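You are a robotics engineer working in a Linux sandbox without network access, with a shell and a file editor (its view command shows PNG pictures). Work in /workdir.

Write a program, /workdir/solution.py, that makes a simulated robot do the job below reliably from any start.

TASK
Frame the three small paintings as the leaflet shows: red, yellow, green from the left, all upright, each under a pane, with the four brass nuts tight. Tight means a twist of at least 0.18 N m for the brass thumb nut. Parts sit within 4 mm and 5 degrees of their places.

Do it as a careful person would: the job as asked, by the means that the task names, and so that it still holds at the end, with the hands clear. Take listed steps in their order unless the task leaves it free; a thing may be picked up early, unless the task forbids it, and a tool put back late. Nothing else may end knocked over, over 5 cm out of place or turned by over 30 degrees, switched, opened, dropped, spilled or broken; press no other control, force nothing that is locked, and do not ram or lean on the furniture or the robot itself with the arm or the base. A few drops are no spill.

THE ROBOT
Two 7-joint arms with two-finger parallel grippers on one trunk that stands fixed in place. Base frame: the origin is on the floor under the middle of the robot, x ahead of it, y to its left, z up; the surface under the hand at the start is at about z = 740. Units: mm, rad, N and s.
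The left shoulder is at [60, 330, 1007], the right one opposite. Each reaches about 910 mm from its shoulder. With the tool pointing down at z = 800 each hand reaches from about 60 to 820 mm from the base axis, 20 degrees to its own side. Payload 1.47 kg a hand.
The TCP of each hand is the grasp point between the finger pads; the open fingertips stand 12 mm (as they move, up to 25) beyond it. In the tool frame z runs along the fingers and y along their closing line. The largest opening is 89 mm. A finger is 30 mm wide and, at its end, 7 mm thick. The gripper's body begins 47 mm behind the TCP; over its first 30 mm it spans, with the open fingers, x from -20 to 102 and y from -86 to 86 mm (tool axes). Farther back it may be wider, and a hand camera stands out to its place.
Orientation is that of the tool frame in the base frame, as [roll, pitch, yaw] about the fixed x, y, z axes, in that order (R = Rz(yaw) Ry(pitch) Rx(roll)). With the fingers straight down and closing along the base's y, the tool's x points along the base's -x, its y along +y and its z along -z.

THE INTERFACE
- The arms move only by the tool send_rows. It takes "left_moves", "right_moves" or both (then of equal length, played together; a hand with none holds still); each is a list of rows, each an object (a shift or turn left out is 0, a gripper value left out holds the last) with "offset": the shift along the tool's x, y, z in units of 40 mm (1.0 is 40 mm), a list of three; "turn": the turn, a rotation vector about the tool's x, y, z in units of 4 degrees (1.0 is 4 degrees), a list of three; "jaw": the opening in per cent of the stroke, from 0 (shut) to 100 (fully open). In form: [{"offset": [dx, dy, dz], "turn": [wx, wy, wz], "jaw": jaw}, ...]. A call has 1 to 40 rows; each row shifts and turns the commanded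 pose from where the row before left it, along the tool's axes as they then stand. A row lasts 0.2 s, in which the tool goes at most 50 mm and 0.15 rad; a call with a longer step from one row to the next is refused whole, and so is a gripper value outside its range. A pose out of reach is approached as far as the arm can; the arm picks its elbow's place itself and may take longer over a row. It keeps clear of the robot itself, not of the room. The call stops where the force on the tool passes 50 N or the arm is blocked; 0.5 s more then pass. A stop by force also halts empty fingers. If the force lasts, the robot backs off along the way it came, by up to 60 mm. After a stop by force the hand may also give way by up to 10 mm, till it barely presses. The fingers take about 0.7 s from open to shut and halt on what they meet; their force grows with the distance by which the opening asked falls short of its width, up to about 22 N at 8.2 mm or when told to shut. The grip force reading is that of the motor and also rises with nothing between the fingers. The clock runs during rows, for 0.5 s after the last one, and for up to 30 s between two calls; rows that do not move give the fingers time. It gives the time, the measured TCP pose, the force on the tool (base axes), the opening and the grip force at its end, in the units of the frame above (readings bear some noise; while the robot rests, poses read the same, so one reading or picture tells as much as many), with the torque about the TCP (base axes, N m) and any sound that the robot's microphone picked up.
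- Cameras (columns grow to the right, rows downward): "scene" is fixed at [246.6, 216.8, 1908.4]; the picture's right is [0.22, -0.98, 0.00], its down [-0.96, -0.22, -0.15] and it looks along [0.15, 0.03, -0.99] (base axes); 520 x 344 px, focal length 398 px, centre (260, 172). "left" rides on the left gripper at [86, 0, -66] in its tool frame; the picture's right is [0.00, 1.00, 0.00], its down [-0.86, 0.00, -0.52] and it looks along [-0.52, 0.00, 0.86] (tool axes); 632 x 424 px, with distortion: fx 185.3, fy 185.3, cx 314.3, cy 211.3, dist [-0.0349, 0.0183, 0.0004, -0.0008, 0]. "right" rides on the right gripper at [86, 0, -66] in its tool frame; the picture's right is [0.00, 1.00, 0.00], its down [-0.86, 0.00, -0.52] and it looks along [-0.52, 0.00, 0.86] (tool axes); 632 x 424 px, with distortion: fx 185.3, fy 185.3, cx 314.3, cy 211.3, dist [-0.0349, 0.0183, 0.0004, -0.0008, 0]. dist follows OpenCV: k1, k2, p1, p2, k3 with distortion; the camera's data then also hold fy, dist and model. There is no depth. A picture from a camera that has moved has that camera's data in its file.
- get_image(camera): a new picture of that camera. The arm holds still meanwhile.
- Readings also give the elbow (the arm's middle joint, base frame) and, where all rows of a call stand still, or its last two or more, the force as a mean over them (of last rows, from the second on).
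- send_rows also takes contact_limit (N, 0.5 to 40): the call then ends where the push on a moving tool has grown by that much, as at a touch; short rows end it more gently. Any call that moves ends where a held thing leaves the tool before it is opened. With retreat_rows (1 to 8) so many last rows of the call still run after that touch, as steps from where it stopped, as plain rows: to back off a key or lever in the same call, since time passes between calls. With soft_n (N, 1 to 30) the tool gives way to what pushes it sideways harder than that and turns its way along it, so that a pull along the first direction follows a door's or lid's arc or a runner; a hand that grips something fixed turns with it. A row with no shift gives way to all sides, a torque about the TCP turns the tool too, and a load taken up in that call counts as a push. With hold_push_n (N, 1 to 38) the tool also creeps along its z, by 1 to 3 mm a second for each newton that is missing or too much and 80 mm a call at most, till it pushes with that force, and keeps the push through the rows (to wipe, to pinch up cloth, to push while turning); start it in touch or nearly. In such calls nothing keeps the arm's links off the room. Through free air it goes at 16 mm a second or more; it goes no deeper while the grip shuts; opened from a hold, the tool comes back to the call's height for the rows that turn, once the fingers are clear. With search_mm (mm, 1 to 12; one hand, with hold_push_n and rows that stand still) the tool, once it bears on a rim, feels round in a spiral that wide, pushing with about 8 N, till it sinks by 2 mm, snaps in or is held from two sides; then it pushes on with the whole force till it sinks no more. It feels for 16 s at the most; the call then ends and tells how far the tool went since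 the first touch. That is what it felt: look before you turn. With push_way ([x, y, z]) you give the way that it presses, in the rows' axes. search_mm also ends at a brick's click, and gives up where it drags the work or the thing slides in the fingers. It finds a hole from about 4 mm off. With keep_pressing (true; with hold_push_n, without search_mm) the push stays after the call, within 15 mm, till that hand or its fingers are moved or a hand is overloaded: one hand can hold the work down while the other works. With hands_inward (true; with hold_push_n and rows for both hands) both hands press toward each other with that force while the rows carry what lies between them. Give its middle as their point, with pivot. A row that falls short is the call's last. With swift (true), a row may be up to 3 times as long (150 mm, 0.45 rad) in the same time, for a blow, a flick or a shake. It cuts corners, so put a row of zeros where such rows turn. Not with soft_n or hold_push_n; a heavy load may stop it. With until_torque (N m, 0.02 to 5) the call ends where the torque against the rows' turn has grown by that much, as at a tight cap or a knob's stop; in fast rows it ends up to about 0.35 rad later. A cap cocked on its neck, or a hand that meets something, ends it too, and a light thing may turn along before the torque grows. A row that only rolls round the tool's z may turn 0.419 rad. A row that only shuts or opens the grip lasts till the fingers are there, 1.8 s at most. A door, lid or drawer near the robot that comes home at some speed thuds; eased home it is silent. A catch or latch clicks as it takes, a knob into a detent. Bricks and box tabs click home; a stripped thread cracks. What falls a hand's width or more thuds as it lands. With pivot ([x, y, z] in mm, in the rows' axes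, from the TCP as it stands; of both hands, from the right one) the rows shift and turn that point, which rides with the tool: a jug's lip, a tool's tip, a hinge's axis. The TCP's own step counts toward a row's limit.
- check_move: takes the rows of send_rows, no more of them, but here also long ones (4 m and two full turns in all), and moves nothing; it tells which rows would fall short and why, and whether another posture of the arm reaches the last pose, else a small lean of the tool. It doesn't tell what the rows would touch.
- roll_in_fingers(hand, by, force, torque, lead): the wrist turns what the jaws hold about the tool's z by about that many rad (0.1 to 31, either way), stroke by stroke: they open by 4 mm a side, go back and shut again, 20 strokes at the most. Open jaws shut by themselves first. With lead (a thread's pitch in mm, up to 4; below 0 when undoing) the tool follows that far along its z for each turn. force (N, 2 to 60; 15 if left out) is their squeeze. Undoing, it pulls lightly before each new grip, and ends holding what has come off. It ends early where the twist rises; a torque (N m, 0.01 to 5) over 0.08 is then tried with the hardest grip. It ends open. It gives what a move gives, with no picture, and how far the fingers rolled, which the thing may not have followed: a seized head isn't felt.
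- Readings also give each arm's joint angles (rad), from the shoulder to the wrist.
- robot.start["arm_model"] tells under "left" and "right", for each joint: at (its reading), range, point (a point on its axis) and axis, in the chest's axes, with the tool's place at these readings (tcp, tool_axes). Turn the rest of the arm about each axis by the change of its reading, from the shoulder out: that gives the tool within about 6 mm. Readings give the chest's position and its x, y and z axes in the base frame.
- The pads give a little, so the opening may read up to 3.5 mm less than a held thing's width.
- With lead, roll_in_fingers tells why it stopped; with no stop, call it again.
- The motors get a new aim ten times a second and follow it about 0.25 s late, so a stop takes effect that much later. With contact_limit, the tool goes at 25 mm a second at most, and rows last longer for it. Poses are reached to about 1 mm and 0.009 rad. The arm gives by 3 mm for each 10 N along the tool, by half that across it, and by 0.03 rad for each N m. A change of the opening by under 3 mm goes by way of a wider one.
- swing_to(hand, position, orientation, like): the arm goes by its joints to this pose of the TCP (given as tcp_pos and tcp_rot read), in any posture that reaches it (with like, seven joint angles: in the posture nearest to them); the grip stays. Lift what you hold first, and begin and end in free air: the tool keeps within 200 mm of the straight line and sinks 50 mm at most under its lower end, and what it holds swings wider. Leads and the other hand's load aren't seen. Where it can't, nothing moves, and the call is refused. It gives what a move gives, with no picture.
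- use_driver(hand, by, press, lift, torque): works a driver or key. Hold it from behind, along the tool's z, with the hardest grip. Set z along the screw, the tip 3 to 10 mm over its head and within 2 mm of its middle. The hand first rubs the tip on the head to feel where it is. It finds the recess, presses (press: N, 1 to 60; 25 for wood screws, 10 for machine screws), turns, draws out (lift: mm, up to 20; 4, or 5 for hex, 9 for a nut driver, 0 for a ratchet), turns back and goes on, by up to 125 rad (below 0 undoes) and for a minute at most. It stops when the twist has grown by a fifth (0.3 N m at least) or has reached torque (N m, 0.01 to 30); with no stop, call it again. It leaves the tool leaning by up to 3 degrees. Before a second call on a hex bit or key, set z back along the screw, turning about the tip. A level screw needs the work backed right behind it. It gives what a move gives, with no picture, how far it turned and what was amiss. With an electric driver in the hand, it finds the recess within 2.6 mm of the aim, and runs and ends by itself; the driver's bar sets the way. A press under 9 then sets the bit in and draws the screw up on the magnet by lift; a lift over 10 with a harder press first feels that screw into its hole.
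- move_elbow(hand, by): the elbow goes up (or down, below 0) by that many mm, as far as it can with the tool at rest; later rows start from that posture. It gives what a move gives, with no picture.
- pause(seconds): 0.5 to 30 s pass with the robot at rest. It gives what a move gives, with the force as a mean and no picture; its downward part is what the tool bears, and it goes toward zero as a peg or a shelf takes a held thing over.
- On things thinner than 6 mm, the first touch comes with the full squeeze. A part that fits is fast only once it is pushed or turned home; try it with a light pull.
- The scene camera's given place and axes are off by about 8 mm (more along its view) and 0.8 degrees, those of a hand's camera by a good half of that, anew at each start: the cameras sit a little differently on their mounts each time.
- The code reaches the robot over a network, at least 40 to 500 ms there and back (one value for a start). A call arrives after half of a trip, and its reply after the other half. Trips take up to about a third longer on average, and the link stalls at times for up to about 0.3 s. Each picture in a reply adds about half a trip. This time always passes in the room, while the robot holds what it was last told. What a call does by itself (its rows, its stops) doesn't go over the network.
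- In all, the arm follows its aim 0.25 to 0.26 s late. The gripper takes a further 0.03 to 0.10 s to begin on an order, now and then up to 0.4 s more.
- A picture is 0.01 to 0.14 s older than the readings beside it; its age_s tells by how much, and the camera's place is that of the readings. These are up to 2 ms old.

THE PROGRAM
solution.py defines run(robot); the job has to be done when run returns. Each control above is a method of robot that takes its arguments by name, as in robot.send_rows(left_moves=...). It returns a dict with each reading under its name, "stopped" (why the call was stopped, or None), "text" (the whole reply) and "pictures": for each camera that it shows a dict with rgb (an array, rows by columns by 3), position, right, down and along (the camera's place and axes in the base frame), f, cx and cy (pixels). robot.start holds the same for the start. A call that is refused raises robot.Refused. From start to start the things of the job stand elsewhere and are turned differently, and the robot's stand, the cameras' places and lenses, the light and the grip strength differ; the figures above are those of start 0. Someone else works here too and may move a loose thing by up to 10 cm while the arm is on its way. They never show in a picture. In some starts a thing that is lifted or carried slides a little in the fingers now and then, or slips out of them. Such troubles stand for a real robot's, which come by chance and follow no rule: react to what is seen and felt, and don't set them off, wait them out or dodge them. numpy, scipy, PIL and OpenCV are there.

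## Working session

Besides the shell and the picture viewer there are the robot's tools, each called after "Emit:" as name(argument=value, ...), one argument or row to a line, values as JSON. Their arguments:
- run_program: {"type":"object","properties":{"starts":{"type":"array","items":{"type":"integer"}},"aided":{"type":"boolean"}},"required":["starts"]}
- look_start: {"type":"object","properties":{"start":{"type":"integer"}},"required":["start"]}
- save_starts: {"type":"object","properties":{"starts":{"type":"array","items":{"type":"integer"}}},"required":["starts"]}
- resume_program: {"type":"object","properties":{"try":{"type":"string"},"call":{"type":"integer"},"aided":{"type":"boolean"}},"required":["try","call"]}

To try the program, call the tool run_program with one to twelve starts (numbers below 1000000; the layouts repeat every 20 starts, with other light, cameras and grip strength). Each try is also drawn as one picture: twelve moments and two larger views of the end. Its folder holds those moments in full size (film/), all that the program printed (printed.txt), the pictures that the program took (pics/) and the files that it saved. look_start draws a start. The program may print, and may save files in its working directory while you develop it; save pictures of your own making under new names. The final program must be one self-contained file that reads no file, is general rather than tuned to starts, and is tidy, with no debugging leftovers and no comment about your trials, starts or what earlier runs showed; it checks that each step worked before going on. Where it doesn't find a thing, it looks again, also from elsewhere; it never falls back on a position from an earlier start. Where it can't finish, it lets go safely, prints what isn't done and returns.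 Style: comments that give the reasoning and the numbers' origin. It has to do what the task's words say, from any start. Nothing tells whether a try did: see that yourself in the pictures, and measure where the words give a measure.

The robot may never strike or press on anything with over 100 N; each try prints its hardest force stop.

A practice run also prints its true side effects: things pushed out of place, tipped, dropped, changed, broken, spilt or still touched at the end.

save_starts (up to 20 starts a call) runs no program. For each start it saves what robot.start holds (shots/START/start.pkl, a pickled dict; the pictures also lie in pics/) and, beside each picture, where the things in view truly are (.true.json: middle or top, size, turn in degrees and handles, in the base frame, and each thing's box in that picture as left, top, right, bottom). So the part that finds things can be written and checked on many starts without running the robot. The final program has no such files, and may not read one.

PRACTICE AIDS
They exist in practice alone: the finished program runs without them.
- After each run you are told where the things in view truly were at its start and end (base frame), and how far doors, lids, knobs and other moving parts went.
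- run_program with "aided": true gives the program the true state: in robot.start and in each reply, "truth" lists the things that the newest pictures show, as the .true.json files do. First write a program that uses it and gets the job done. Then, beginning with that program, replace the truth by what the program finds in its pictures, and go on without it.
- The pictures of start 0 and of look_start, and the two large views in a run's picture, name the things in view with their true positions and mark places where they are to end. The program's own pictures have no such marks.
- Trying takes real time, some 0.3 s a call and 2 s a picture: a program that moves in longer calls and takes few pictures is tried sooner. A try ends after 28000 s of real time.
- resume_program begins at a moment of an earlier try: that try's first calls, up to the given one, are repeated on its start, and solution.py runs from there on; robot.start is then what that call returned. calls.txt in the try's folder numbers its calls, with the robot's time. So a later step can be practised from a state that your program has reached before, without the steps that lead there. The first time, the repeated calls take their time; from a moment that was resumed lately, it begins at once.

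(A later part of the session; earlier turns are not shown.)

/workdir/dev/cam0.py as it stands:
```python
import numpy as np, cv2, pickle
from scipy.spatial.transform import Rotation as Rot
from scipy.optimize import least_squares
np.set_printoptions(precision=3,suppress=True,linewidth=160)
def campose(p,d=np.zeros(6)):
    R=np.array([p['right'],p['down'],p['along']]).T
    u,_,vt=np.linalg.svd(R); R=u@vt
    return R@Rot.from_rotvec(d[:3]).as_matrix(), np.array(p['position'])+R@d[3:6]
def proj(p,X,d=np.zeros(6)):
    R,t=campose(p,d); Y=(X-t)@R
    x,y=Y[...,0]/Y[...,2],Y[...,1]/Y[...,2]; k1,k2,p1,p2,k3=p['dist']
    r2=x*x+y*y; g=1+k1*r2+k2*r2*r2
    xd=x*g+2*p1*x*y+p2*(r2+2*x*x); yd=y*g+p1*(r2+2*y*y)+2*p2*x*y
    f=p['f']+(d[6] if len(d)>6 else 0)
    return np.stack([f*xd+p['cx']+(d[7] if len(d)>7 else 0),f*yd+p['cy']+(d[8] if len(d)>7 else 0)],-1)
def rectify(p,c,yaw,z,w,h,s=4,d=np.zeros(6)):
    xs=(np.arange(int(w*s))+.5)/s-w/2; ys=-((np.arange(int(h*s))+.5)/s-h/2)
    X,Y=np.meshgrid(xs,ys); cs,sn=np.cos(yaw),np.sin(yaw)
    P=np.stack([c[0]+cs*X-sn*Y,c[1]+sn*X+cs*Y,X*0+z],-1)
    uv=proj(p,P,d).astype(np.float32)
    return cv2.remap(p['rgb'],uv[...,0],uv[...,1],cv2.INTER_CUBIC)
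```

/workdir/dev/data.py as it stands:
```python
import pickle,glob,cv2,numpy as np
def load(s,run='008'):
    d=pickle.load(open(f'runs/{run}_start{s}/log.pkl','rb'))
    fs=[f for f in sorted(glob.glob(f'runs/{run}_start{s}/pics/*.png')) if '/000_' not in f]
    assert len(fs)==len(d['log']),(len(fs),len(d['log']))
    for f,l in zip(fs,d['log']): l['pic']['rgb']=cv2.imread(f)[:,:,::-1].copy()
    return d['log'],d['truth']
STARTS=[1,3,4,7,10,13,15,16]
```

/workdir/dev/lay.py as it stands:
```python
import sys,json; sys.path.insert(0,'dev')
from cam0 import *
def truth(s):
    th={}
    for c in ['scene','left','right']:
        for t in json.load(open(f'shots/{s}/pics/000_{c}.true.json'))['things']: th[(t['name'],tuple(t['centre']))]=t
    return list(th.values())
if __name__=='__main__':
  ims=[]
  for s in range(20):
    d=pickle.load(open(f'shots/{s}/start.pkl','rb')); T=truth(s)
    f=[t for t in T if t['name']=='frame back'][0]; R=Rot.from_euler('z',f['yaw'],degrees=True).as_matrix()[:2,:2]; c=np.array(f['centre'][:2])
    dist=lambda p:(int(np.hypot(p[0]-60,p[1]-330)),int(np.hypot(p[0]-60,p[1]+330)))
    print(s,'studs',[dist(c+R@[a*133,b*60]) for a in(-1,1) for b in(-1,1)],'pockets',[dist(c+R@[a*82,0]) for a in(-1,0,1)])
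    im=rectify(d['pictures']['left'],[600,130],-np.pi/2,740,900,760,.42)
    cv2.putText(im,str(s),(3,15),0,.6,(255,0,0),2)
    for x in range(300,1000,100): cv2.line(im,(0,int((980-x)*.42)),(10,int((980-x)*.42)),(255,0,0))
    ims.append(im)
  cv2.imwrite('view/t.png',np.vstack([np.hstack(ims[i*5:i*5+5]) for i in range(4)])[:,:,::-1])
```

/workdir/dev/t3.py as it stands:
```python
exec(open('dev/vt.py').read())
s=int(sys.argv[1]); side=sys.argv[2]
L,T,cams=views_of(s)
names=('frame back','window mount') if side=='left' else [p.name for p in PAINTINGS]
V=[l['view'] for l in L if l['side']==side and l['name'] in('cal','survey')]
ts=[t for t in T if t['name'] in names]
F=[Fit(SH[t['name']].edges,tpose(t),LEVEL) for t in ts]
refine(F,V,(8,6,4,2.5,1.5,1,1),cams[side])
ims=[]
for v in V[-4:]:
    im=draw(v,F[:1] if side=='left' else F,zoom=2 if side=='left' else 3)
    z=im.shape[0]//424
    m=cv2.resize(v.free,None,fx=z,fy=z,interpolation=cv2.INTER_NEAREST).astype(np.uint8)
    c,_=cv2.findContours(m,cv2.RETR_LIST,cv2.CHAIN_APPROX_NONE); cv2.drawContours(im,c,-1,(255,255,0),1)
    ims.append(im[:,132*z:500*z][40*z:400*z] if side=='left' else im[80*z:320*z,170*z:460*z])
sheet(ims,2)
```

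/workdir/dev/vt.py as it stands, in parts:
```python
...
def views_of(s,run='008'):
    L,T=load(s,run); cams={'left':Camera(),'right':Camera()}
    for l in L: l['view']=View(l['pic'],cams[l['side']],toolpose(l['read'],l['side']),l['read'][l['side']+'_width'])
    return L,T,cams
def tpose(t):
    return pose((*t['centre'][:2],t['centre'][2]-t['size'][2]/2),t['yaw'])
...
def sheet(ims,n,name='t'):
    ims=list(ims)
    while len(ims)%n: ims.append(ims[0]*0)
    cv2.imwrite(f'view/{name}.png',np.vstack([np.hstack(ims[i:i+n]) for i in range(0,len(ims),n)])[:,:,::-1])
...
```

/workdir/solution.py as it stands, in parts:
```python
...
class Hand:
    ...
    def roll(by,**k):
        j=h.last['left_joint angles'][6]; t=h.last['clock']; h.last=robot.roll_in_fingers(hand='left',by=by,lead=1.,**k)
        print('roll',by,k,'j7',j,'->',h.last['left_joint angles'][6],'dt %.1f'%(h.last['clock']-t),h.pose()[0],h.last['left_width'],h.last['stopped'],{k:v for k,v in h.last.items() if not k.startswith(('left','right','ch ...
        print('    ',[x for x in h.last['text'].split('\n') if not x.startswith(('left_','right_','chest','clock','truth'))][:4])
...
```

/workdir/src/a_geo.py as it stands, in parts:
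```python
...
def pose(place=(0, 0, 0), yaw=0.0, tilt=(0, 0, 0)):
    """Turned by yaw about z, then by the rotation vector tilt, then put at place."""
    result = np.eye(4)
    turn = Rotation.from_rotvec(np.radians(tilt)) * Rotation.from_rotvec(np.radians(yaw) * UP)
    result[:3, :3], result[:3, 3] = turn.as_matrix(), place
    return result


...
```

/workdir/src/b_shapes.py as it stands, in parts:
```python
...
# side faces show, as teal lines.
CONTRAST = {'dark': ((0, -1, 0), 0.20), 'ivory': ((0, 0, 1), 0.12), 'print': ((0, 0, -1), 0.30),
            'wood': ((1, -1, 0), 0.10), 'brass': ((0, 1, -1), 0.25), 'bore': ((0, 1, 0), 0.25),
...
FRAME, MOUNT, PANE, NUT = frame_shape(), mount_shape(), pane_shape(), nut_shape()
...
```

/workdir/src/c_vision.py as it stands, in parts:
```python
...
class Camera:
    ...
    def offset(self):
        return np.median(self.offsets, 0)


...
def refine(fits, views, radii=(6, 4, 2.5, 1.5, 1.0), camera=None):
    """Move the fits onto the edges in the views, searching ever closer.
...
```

View /workdir/view/t.png

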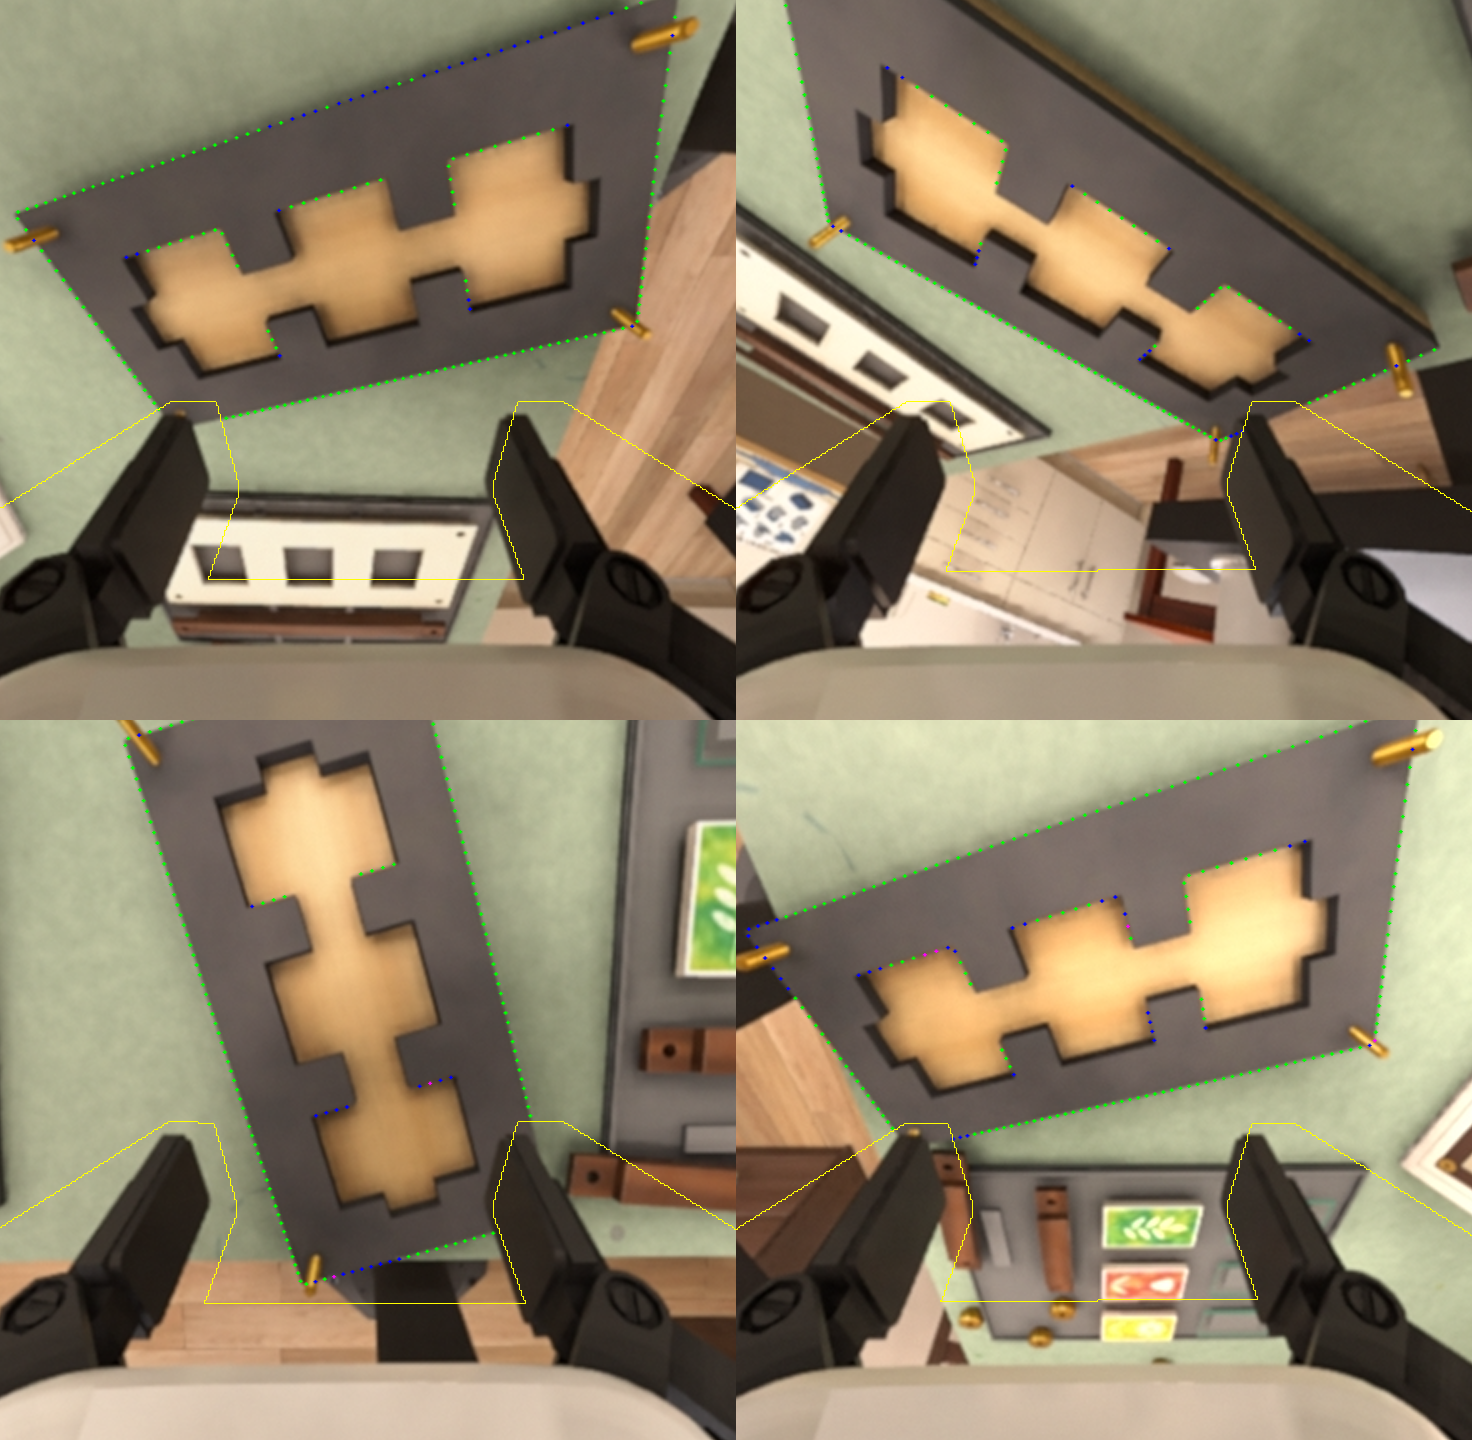

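```bash
cd /workdir && python dev/t3.py 3 right
```

```text
(no output)
```

View /workdir/view/t.png

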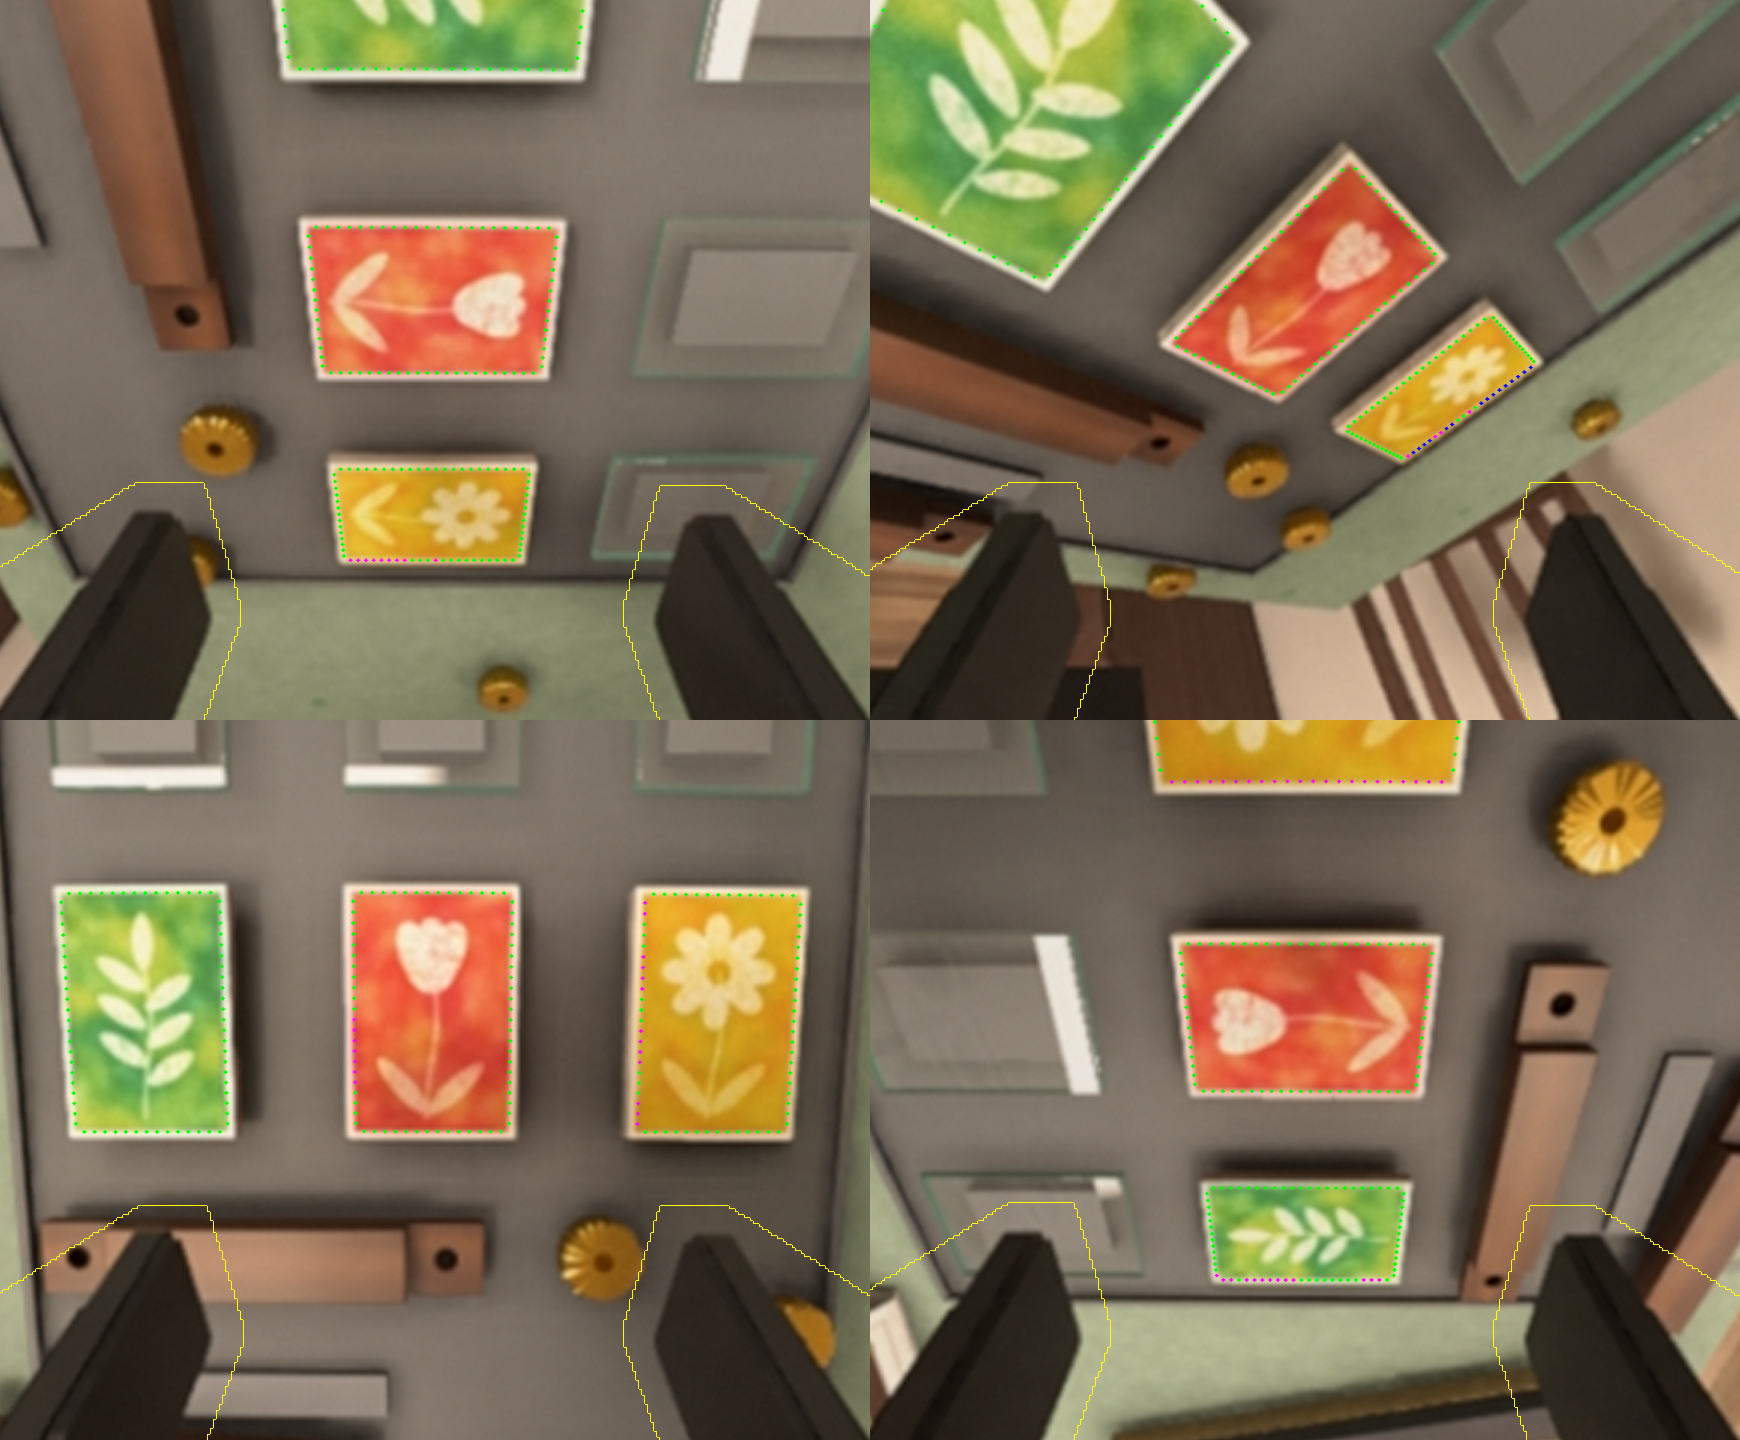

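```bash
cd /workdir && cat > dev/t4.py <<'EOF'
exec(open('dev/vt.py').read())
ims=[]
for s in (3,10,16):
    L,T,cams=views_of(s)
    for l in L:
        if l['name']=='survey': ims.append(cv2.resize(l['pic']['rgb'],None,fx=.75,fy=.75,interpolation=cv2.INTER_AREA))
sheet(ims,4)
EOF
python dev/t4.py
```

```text
(no output)
```

View /workdir/view/t.png

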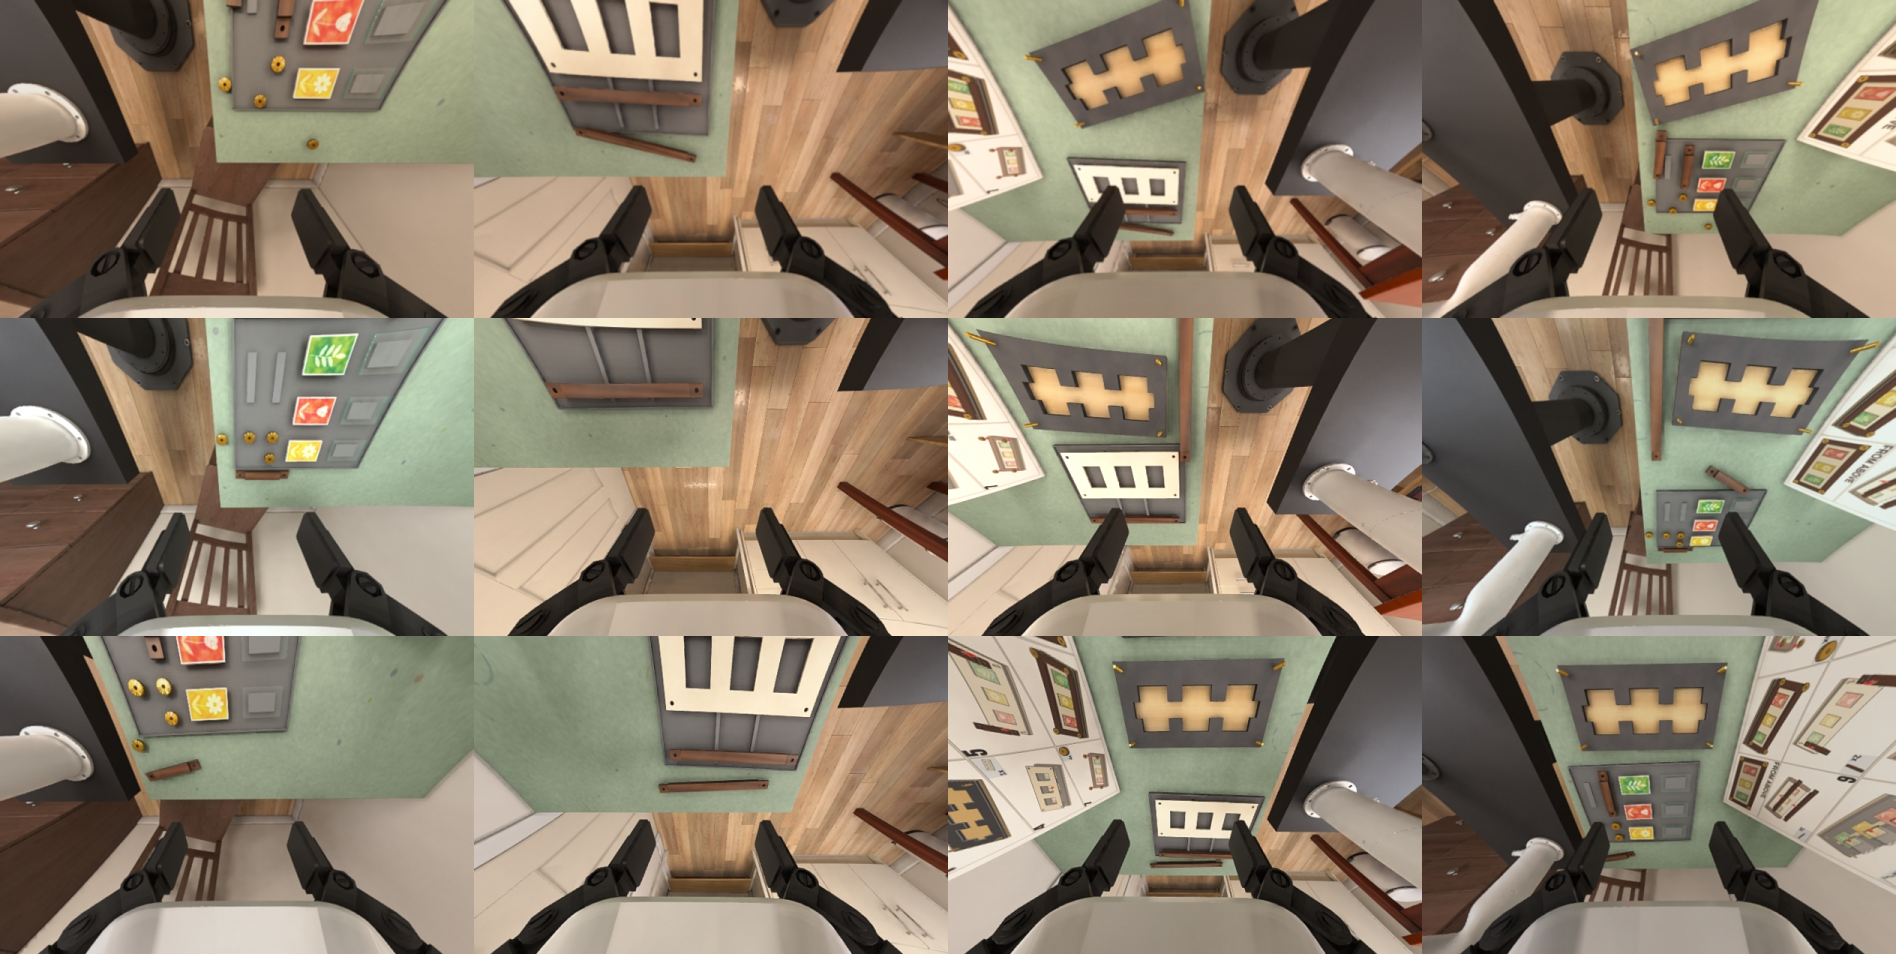

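```bash
cd /workdir && cat > dev/t5.py <<'EOF'
import sys,pickle,cv2,numpy as np
from scipy.optimize import least_squares
np.set_printoptions(precision=1,suppress=True,linewidth=200)
def proj(p,P):
    d=P-np.array(p['position']); z=np.maximum(d@np.array(p['along']),1); x=d@np.array(p['right'])/z; y=d@np.array(p['down'])/z
    if 'dist' in p:
        k1,k2,p1,p2,k3=p['dist']; r2=x*x+y*y; r=1+r2*(k1+r2*k2); x,y=x*r+2*p1*x*y+p2*(r2+2*x*x),y*r+2*p2*x*y+p1*(r2+2*y*y)
    return np.stack([p['f']*x+p['cx'],p.get('fy',p['f'])*y+p['cy']],-1)
ims=[]
for s in range(20):
    d=pickle.load(open(f'shots/{s}/start.pkl','rb')); im=d['pictures']['scene']['rgb'].copy()
    cv2.putText(im,str(s),(3,20),0,.7,(255,0,0),2); ims.append(cv2.resize(im,None,fx=.75,fy=.75,interpolation=cv2.INTER_AREA))
cv2.imwrite('view/t.png',np.vstack([np.hstack(ims[i*5:i*5+5]) for i in range(4)])[:,:,::-1])
EOF
python dev/t5.py
```

```text
(no output)
```

View /workdir/view/t.png

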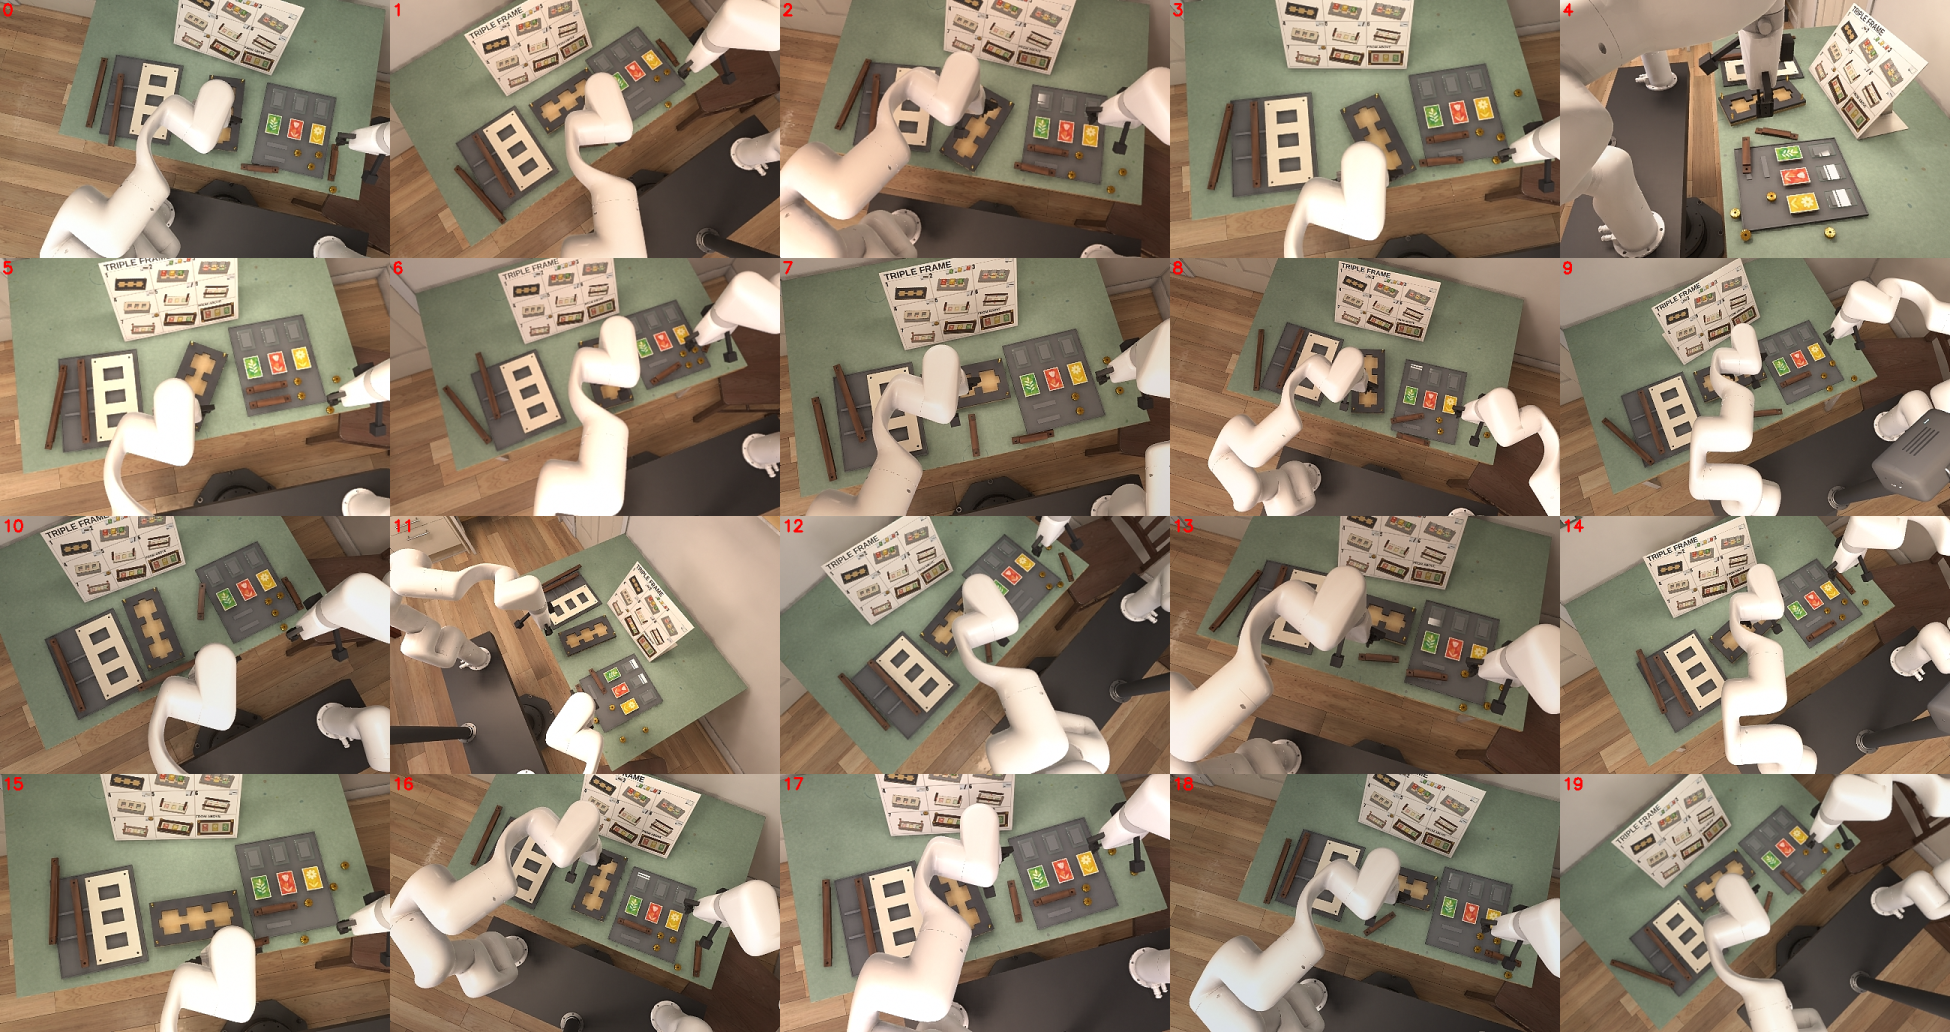

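```bash
cd /workdir && cat >> dev/t5.py <<'EOF'
for s in (1,4,7,8,9,11,12,14,19,6):
    d=pickle.load(open(f'shots/{s}/start.pkl','rb')); p=d['pictures']['scene']; im=p['rgb'].astype(np.float32)
    # find the leaflet: largest bright non-green blob that is a quadrilateral
    g=(im[...,0]>150)&(im[...,0]>=im[...,1]-2)&(im[...,2]>140)
    g=cv2.morphologyEx(g.astype(np.uint8),cv2.MORPH_OPEN,np.ones((2,2),np.uint8))
    cs,_=cv2.findContours(g,cv2.RETR_EXTERNAL,cv2.CHAIN_APPROX_NONE)
    for c in cs:
        a=cv2.contourArea(c); h=cv2.convexHull(c)
        if a<5000 or a/cv2.contourArea(h)<.93: continue
        q=cv2.approxPolyDP(h,6,True)[:,0].astype(float)
        if len(q)!=4: continue
        best=None
        for k in range(4):
            def model(x):
                cx,cy,yaw,w,hh,lean=x; u=np.array([-np.sin(yaw),np.cos(yaw),0]); b=np.array([np.cos(yaw),np.sin(yaw),0]); up=b*np.sin(lean)+np.array([0,0,np.cos(lean)]); c0=np.array([cx,cy,742])
                return np.array([c0+u*w/2,c0+u*w/2+up*hh,c0-u*w/2+up*hh,c0-u*w/2])
            r=least_squares(lambda x:(proj(p,model(x))-np.roll(q,k,0)).ravel(),[750,150,0,400,300,.5])
            if abs(r.x[2])<.6 and (best is None or r.cost<best.cost): best=r
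        if best is not None: print(s,best.x*[1,1,57.3,1,1,57.3],'%.1f'%best.cost)
EOF
python dev/t5.py
```

```text
1 [1377.7  354.5  -15.5 -358.1 -335.8  832.9] 497.1
11 [867.6 115.1   2.5 413.3 300.8  26.7] 0.3
```

```bash
cd /workdir && python - <<'EOF'
import pickle,cv2,numpy as np
a=pickle.load(open('shots/4/start.pkl','rb'))['pictures']['scene']['rgb']
b=pickle.load(open('shots/8/start.pkl','rb'))['pictures']['scene']['rgb']
print(a.shape,b.shape)
cv2.imwrite('view/t.png',cv2.resize(np.hstack([a[:220,320:520],b[:220,200:400]]),None,fx=3,fy=3,interpolation=cv2.INTER_CUBIC)[:,:,::-1])
EOF
```

```text
(344, 520, 3) (344, 520, 3)
```

View /workdir/view/t.png

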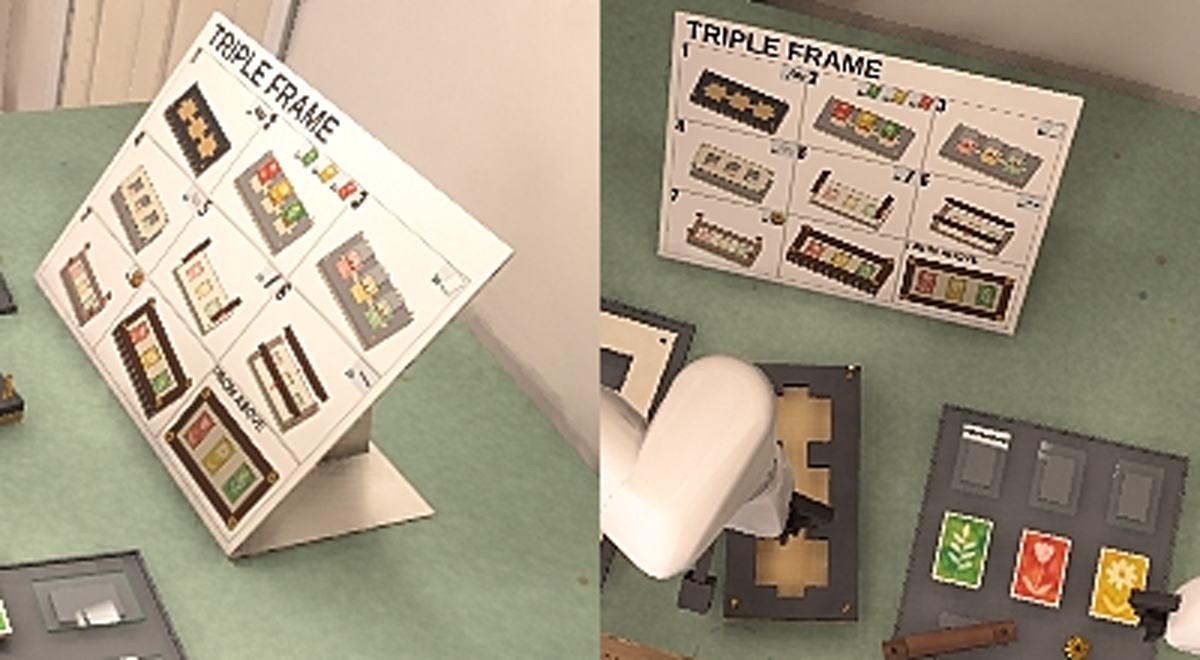

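```bash
cd /workdir && cat > dev/t6.py <<'EOF'
exec(open('dev/t5.py').read().split('ims=[]')[0])
for s,q in ((4,np.array([[35,274],[216,10],[514,251],[229,554]])/3+[320,0]),(8,(np.array([[657,256],[675,11],[1085,97],[1014,334]])-[600,0])/3+[200,0])):
    p=pickle.load(open(f'shots/{s}/start.pkl','rb'))['pictures']['scene']
    def model(x):
        cx,cy,yaw,w,hh,lean=x; u=np.array([-np.sin(yaw),np.cos(yaw),0]); b=np.array([np.cos(yaw),np.sin(yaw),0]); up=b*np.sin(lean)+np.array([0,0,np.cos(lean)]); c0=np.array([cx,cy,744])
        return np.array([c0+u*w/2,c0+u*w/2+up*hh,c0-u*w/2+up*hh,c0-u*w/2])
    r=least_squares(lambda x:(proj(p,model(x))-q).ravel(),[750,150,0,400,300,.5]); print(s,r.x*[1,1,57.3,1,1,57.3],r.cost)
EOF
python dev/t6.py; python - <<'EOF'
import sys; sys.path.insert(0,'/workdir/dev')
import os; os.chdir('/workdir')
from lay import *
for s in range(20):
    T=truth(s); o=[]
    g=lambda n:[t for t in T if n in t['name']]
    f=lambda t:'%d,%d'%tuple(t['centre'][:2])
    fy=lambda t:f(t)+'/%d'%((t['yaw']+90)%180-90)+('^%d'%t['tilt'] if t['tilt'] else '')
    print(s,'F',*map(fy,g('back')),'M',*map(fy,g('mount')),'G',*map(f,g('green')),'L',*map(fy,g('long')),'S',*map(fy,g('short')),'N',*[f(t)+('^%d'%t['tilt'] if t['tilt'] else '') for t in g('nut')])
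EOF
```

```text
4 [711.8  98.6   7.2 418.9 301.   29. ] 0.19335062240775733
8 [756.8 214.5   2.8 421.3 297.5  31.7] 0.011997165095056226
0 F 494,169/5 M 484,445/3 G 491,-33 L 470,679/2 415,582/6^2 S 312,-13/-83^17 396,-289/2 N 401,-145 411,-226 361,-204 293,-302
1 F 640,126/-90 M 585,403/0 G 585,-88 L 585,510/0 521,610/11^12 S 578,-344/-2 442,153/61 N 507,-230 507,-282 393,-201 469,-358
2 F 447,140/-21 M 489,395/5 G 485,-88 L 443,522/10 499,617/-9^8 S 407,-120/-90 333,-82/88 N 407,-230 376,-386 334,-211^3 308,-350
3 F 587,112/16 M 632,405/-3 G 635,-88 L 637,512/-3 649,627/-17^8 S 557,-120/-90 481,-82/86 N 557,-230 673,-397 457,-264 529,-295
4 F 442,128/14 M 471,344/2 G 485,-138 L 412,447/2^2 531,589/-3 S 467,-36/-22 357,-118/84 N 407,-280 533,-400 305,-312 325,-375^23
5 F 561,125/-32 M 574,399/-3 G 585,-88 L 579,506/-3 577,600/-18^14 S 507,-120/-90 455,-120/-90 N 507,-230 490,-367 455,-230 390,-316
6 F 546,94/-4 M 568,399/3 G 585,-88 L 567,652/22 649,543/1^2 S 455,-130/-76 538,-365/-44^5 N 507,-230 507,-282 455,-230 455,-282
7 F 575,40/-90 M 540,296/0 G 533,-179 L 600,437/12^2 500,540/6 S 405,46/-5 354,-147/89^28 N 460,-324 565,-473 408,-326 449,-484
8 F 533,194/14 M 531,449/-2 G 517,-1 L 535,555/-2 496,695/15 S 417,-13/-64 337,-59/-90 N 445,-147 494,-284 400,-162 440,-358
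9 F 541,183/89 M 483,452/-1 G 485,-38 L 484,559/-1 448,671/27^6 S 407,-70/-90 326,115/72 N 370,-189 407,-252^3 309,-184^23 307,-306
10 F 656,113/-4 M 635,303/0 G 635,-188 L 473,109/-90^3 635,462/0 S 546,-434/-1 672,-99/-30^7 N 557,-330 557,-382 505,-330 442,-336
11 F 635,176/-4 M 643,395/4 G 645,-81 L 683,609/6 633,554/4 S 564,-74/-87 460,-111/87 N 563,-221 652,-382 464,-236^22 535,-369
12 F 573,234/-84 M 535,503/0 G 535,12 L 551,595/-1 598,713/-2 S 403,220/-41 393,-279/-32 N 443,-172 511,-299 385,-148^3 357,-192
13 F 626,187/89 M 580,455/3 G 585,-38 L 575,561/3 540,696/-16^2 S 466,-54/-80^9 479,123/-78 N 507,-180 500,-319 393,-199 421,-275^23
14 F 539,140/-79 M 492,405/0 G 485,-88 L 492,512/0 555,575/-6^2 S 492,-344/2 355,-120/-90 N 414,-195 407,-282 355,-230 357,-358
15 F 572,240/89 M 627,505/1 G 635,12 L 625,612/1 713,686/-7^12 S 557,-20/-90 457,95/-87^32 N 557,-130 596,-226^23 443,-90 661,-284
16 F 454,109/1 M 416,401/-2 G 420,-54 L 469,643/2 422,560/-2 S 343,-89/-88 318,-369/14 N 346,-199 348,-251 294,-200 255,-305
17 F 439,204/6 M 435,403/0 G 431,-70 L 435,510/0 465,641/-9 S 354,-104/-88 377,24/-4 N 358,-214 459,-343 313,-205 372,-391
18 F 571,127/89 M 527,393/-1 G 535,-88 L 491,619/1 531,552/-1 S 400,-331/88^7 397,156/-39 N 457,-230 458,-295 405,-230 345,-361
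19 F 624,141/84 M 535,403/0 G 535,-88 L 535,510/0 546,641/28^5 S 397,71/-59 399,-92/3 N 457,-230 380,-359 340,-227 404,-300^3
```

```bash
cd /workdir
sed -i "s/'dark': ((0, -1, 0), 0.20)/'dark': ((0, -1.5, 1), 0.15)/" src/b_shapes.py
cat > dev/t2.py <<'EOF'
exec(open('dev/vt.py').read())
for s in STARTS:
    L,T,cams=views_of(s)
    V=[l['view'] for l in L if l['side']=='left' and l['name'] in('cal','frame back')]
    t=[t for t in T if t['name']=='frame back'][0]
    f=refine([Fit(FRAME.edges,tpose(t),LEVEL)],V,(8,6,4,2.5,1.5,1,1),cams['left'])
    print(s,'off',cams['left'].offset(),cams['right'].offset(),'err',f.pose[:3,3]-tpose(t)[:3,3],'sup %.2f'%f.support,f.spread[:3],cams['left'].correction[:3,3])
EOF
python dev/t2.py; grep -h touch runs/009*/printed.txt runs/010*/printed.txt | head -30
```

```text
1 off [1.53 0.18 0.06] [-0.5  -0.22 -0.09] err [-0.55  0.12 -0.06] sup 0.78 [0.06 0.03 0.13] [ 4.07 -4.32 -5.19]
3 off [0.71 0.98 0.  ] [-0.04 -0.48  0.02] err [-0.09  0.34 -0.14] sup 0.88 [0.04 0.03 0.14] [ 4.73  0.8  -1.76]
4 off [-0.18  0.92  0.01] [ 0.28 -0.19  0.03] err [0.41 0.32 0.15] sup 0.89 [0.04 0.03 0.14] [3.68 0.15 2.52]
7 off [-0.99 -0.22 -0.06] [ 0.32  0.06 -0.04] err [ 0.1   0.44 -0.13] sup 0.73 [0.07 0.04 0.12] [0.55 0.76 1.92]
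10 off [-0.75  0.85  0.08] [ 0.3  -0.21  0.  ] err [-0.12 -0.13  0.02] sup 0.75 [0.05 0.03 0.18] [ 4.65 -2.4  -4.79]
13 off [-1.14 -0.79  0.26] [0.28 0.4  0.07] err [ 0.31  0.42 -0.06] sup 0.84 [0.06 0.03 0.11] [1.91 0.57 1.77]
15 off [-0.2   1.14 -0.06] [ 0.12 -0.28  0.02] err [ 0.23 -0.15 -0.04] sup 0.83 [0.06 0.03 0.11] [1.5  4.03 2.49]
16 off [-0.51  1.1   0.12] [ 0.45 -0.23  0.07] err [ 0.25 -0.27  0.12] sup 0.87 [0.04 0.03 0.14] [ 4.41  1.21 -7.22]
  touch [577.  173.6 782.7] tip 759.38 [0.0, -0.7, 0.0] 
  touch [490.  148.  763.2] tip 740.89 [-1.0, -1.2, 2.9] stopped in row 6 (right hand): the force on the tool changed
  touch [489.7 147.5 763.1] tip 740.74 [0.4, 0.4, 0.7] stopped in row 6 (right hand): the force on the tool changed
  touch [490.2 147.1 763.3] tip 740.97 [-0.4, 0.2, 0.7] stopped in row 6 (right hand): the force on the tool changed
  touch [490.2 147.9 765.3] tip 742.97 [-0.2, -0.8, 0.8] stopped in row 5 (right hand): the force on the tool changed
  touch [488.9 147.6 764.1] tip 741.75 [-0.1, 0.0, 0.6] stopped in row 6 (right hand): the force on the tool changed
  touch [490.2 148.1 765. ] tip 742.7 [-0.1, 0.3, 0.7] stopped in row 6 (right hand): the force on the tool changed
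  touch [490.2 147.5 761.7] tip 740.53 [-0.2, 0.4, 0.8] stopped in row 5 (right hand): the force on the tool changed
  touch [489.3 147.1 764.8] tip 742.49 [-1.7, 4.2, 26.2] 
  touch [595.9 -34.2 783.1] tip 758.17 [-0.6, 0.0, 0.3] stopped in row 5 (right hand): the force on the tool changed
  touch [595.8 -35.  777.4] tip 755.09 [-0.8, 0.6, 0.3] stopped in row 5 (right hand): the force on the tool changed
  touch [492.5 -33.8 785. ] tip 760.08 [0.3, 0.4, 2.8] 
  touch [490.4 -30.7 778.9] tip 756.6 [-0.4, 0.4, 0.3] stopped in row 5 (right hand): the force on the tool changed
  touch [589.3 -37.9 783.1] tip 758.16 [0.2, -0.3, 0.2] stopped in row 5 (right hand): the force on the tool changed
  touch [590.6 -38.5 777.4] tip 755.05 [1.0, 0.3, 0.6] stopped in row 6 (right hand): the force on the tool changed
  touch [589.9 -38.4 777.5] tip 755.2 [0.5, -0.5, 0.2] stopped in row 6 (right hand): the force on the tool changed
  touch [485.3 -36.9 785. ] tip 760.05 [0.8, -0.4, 0.4] stopped in row 6 (right hand): the force on the tool changed
  touch [484.9 -38.9 779.2] tip 756.85 [-0.4, -0.1, 0.0] stopped in row 5 (right hand): the force on the tool changed
  touch [484.8 -37.  780.1] tip 757.74 [0.9, 0.7, -0.1] stopped in row 4 (right hand): the force on the tool changed
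```

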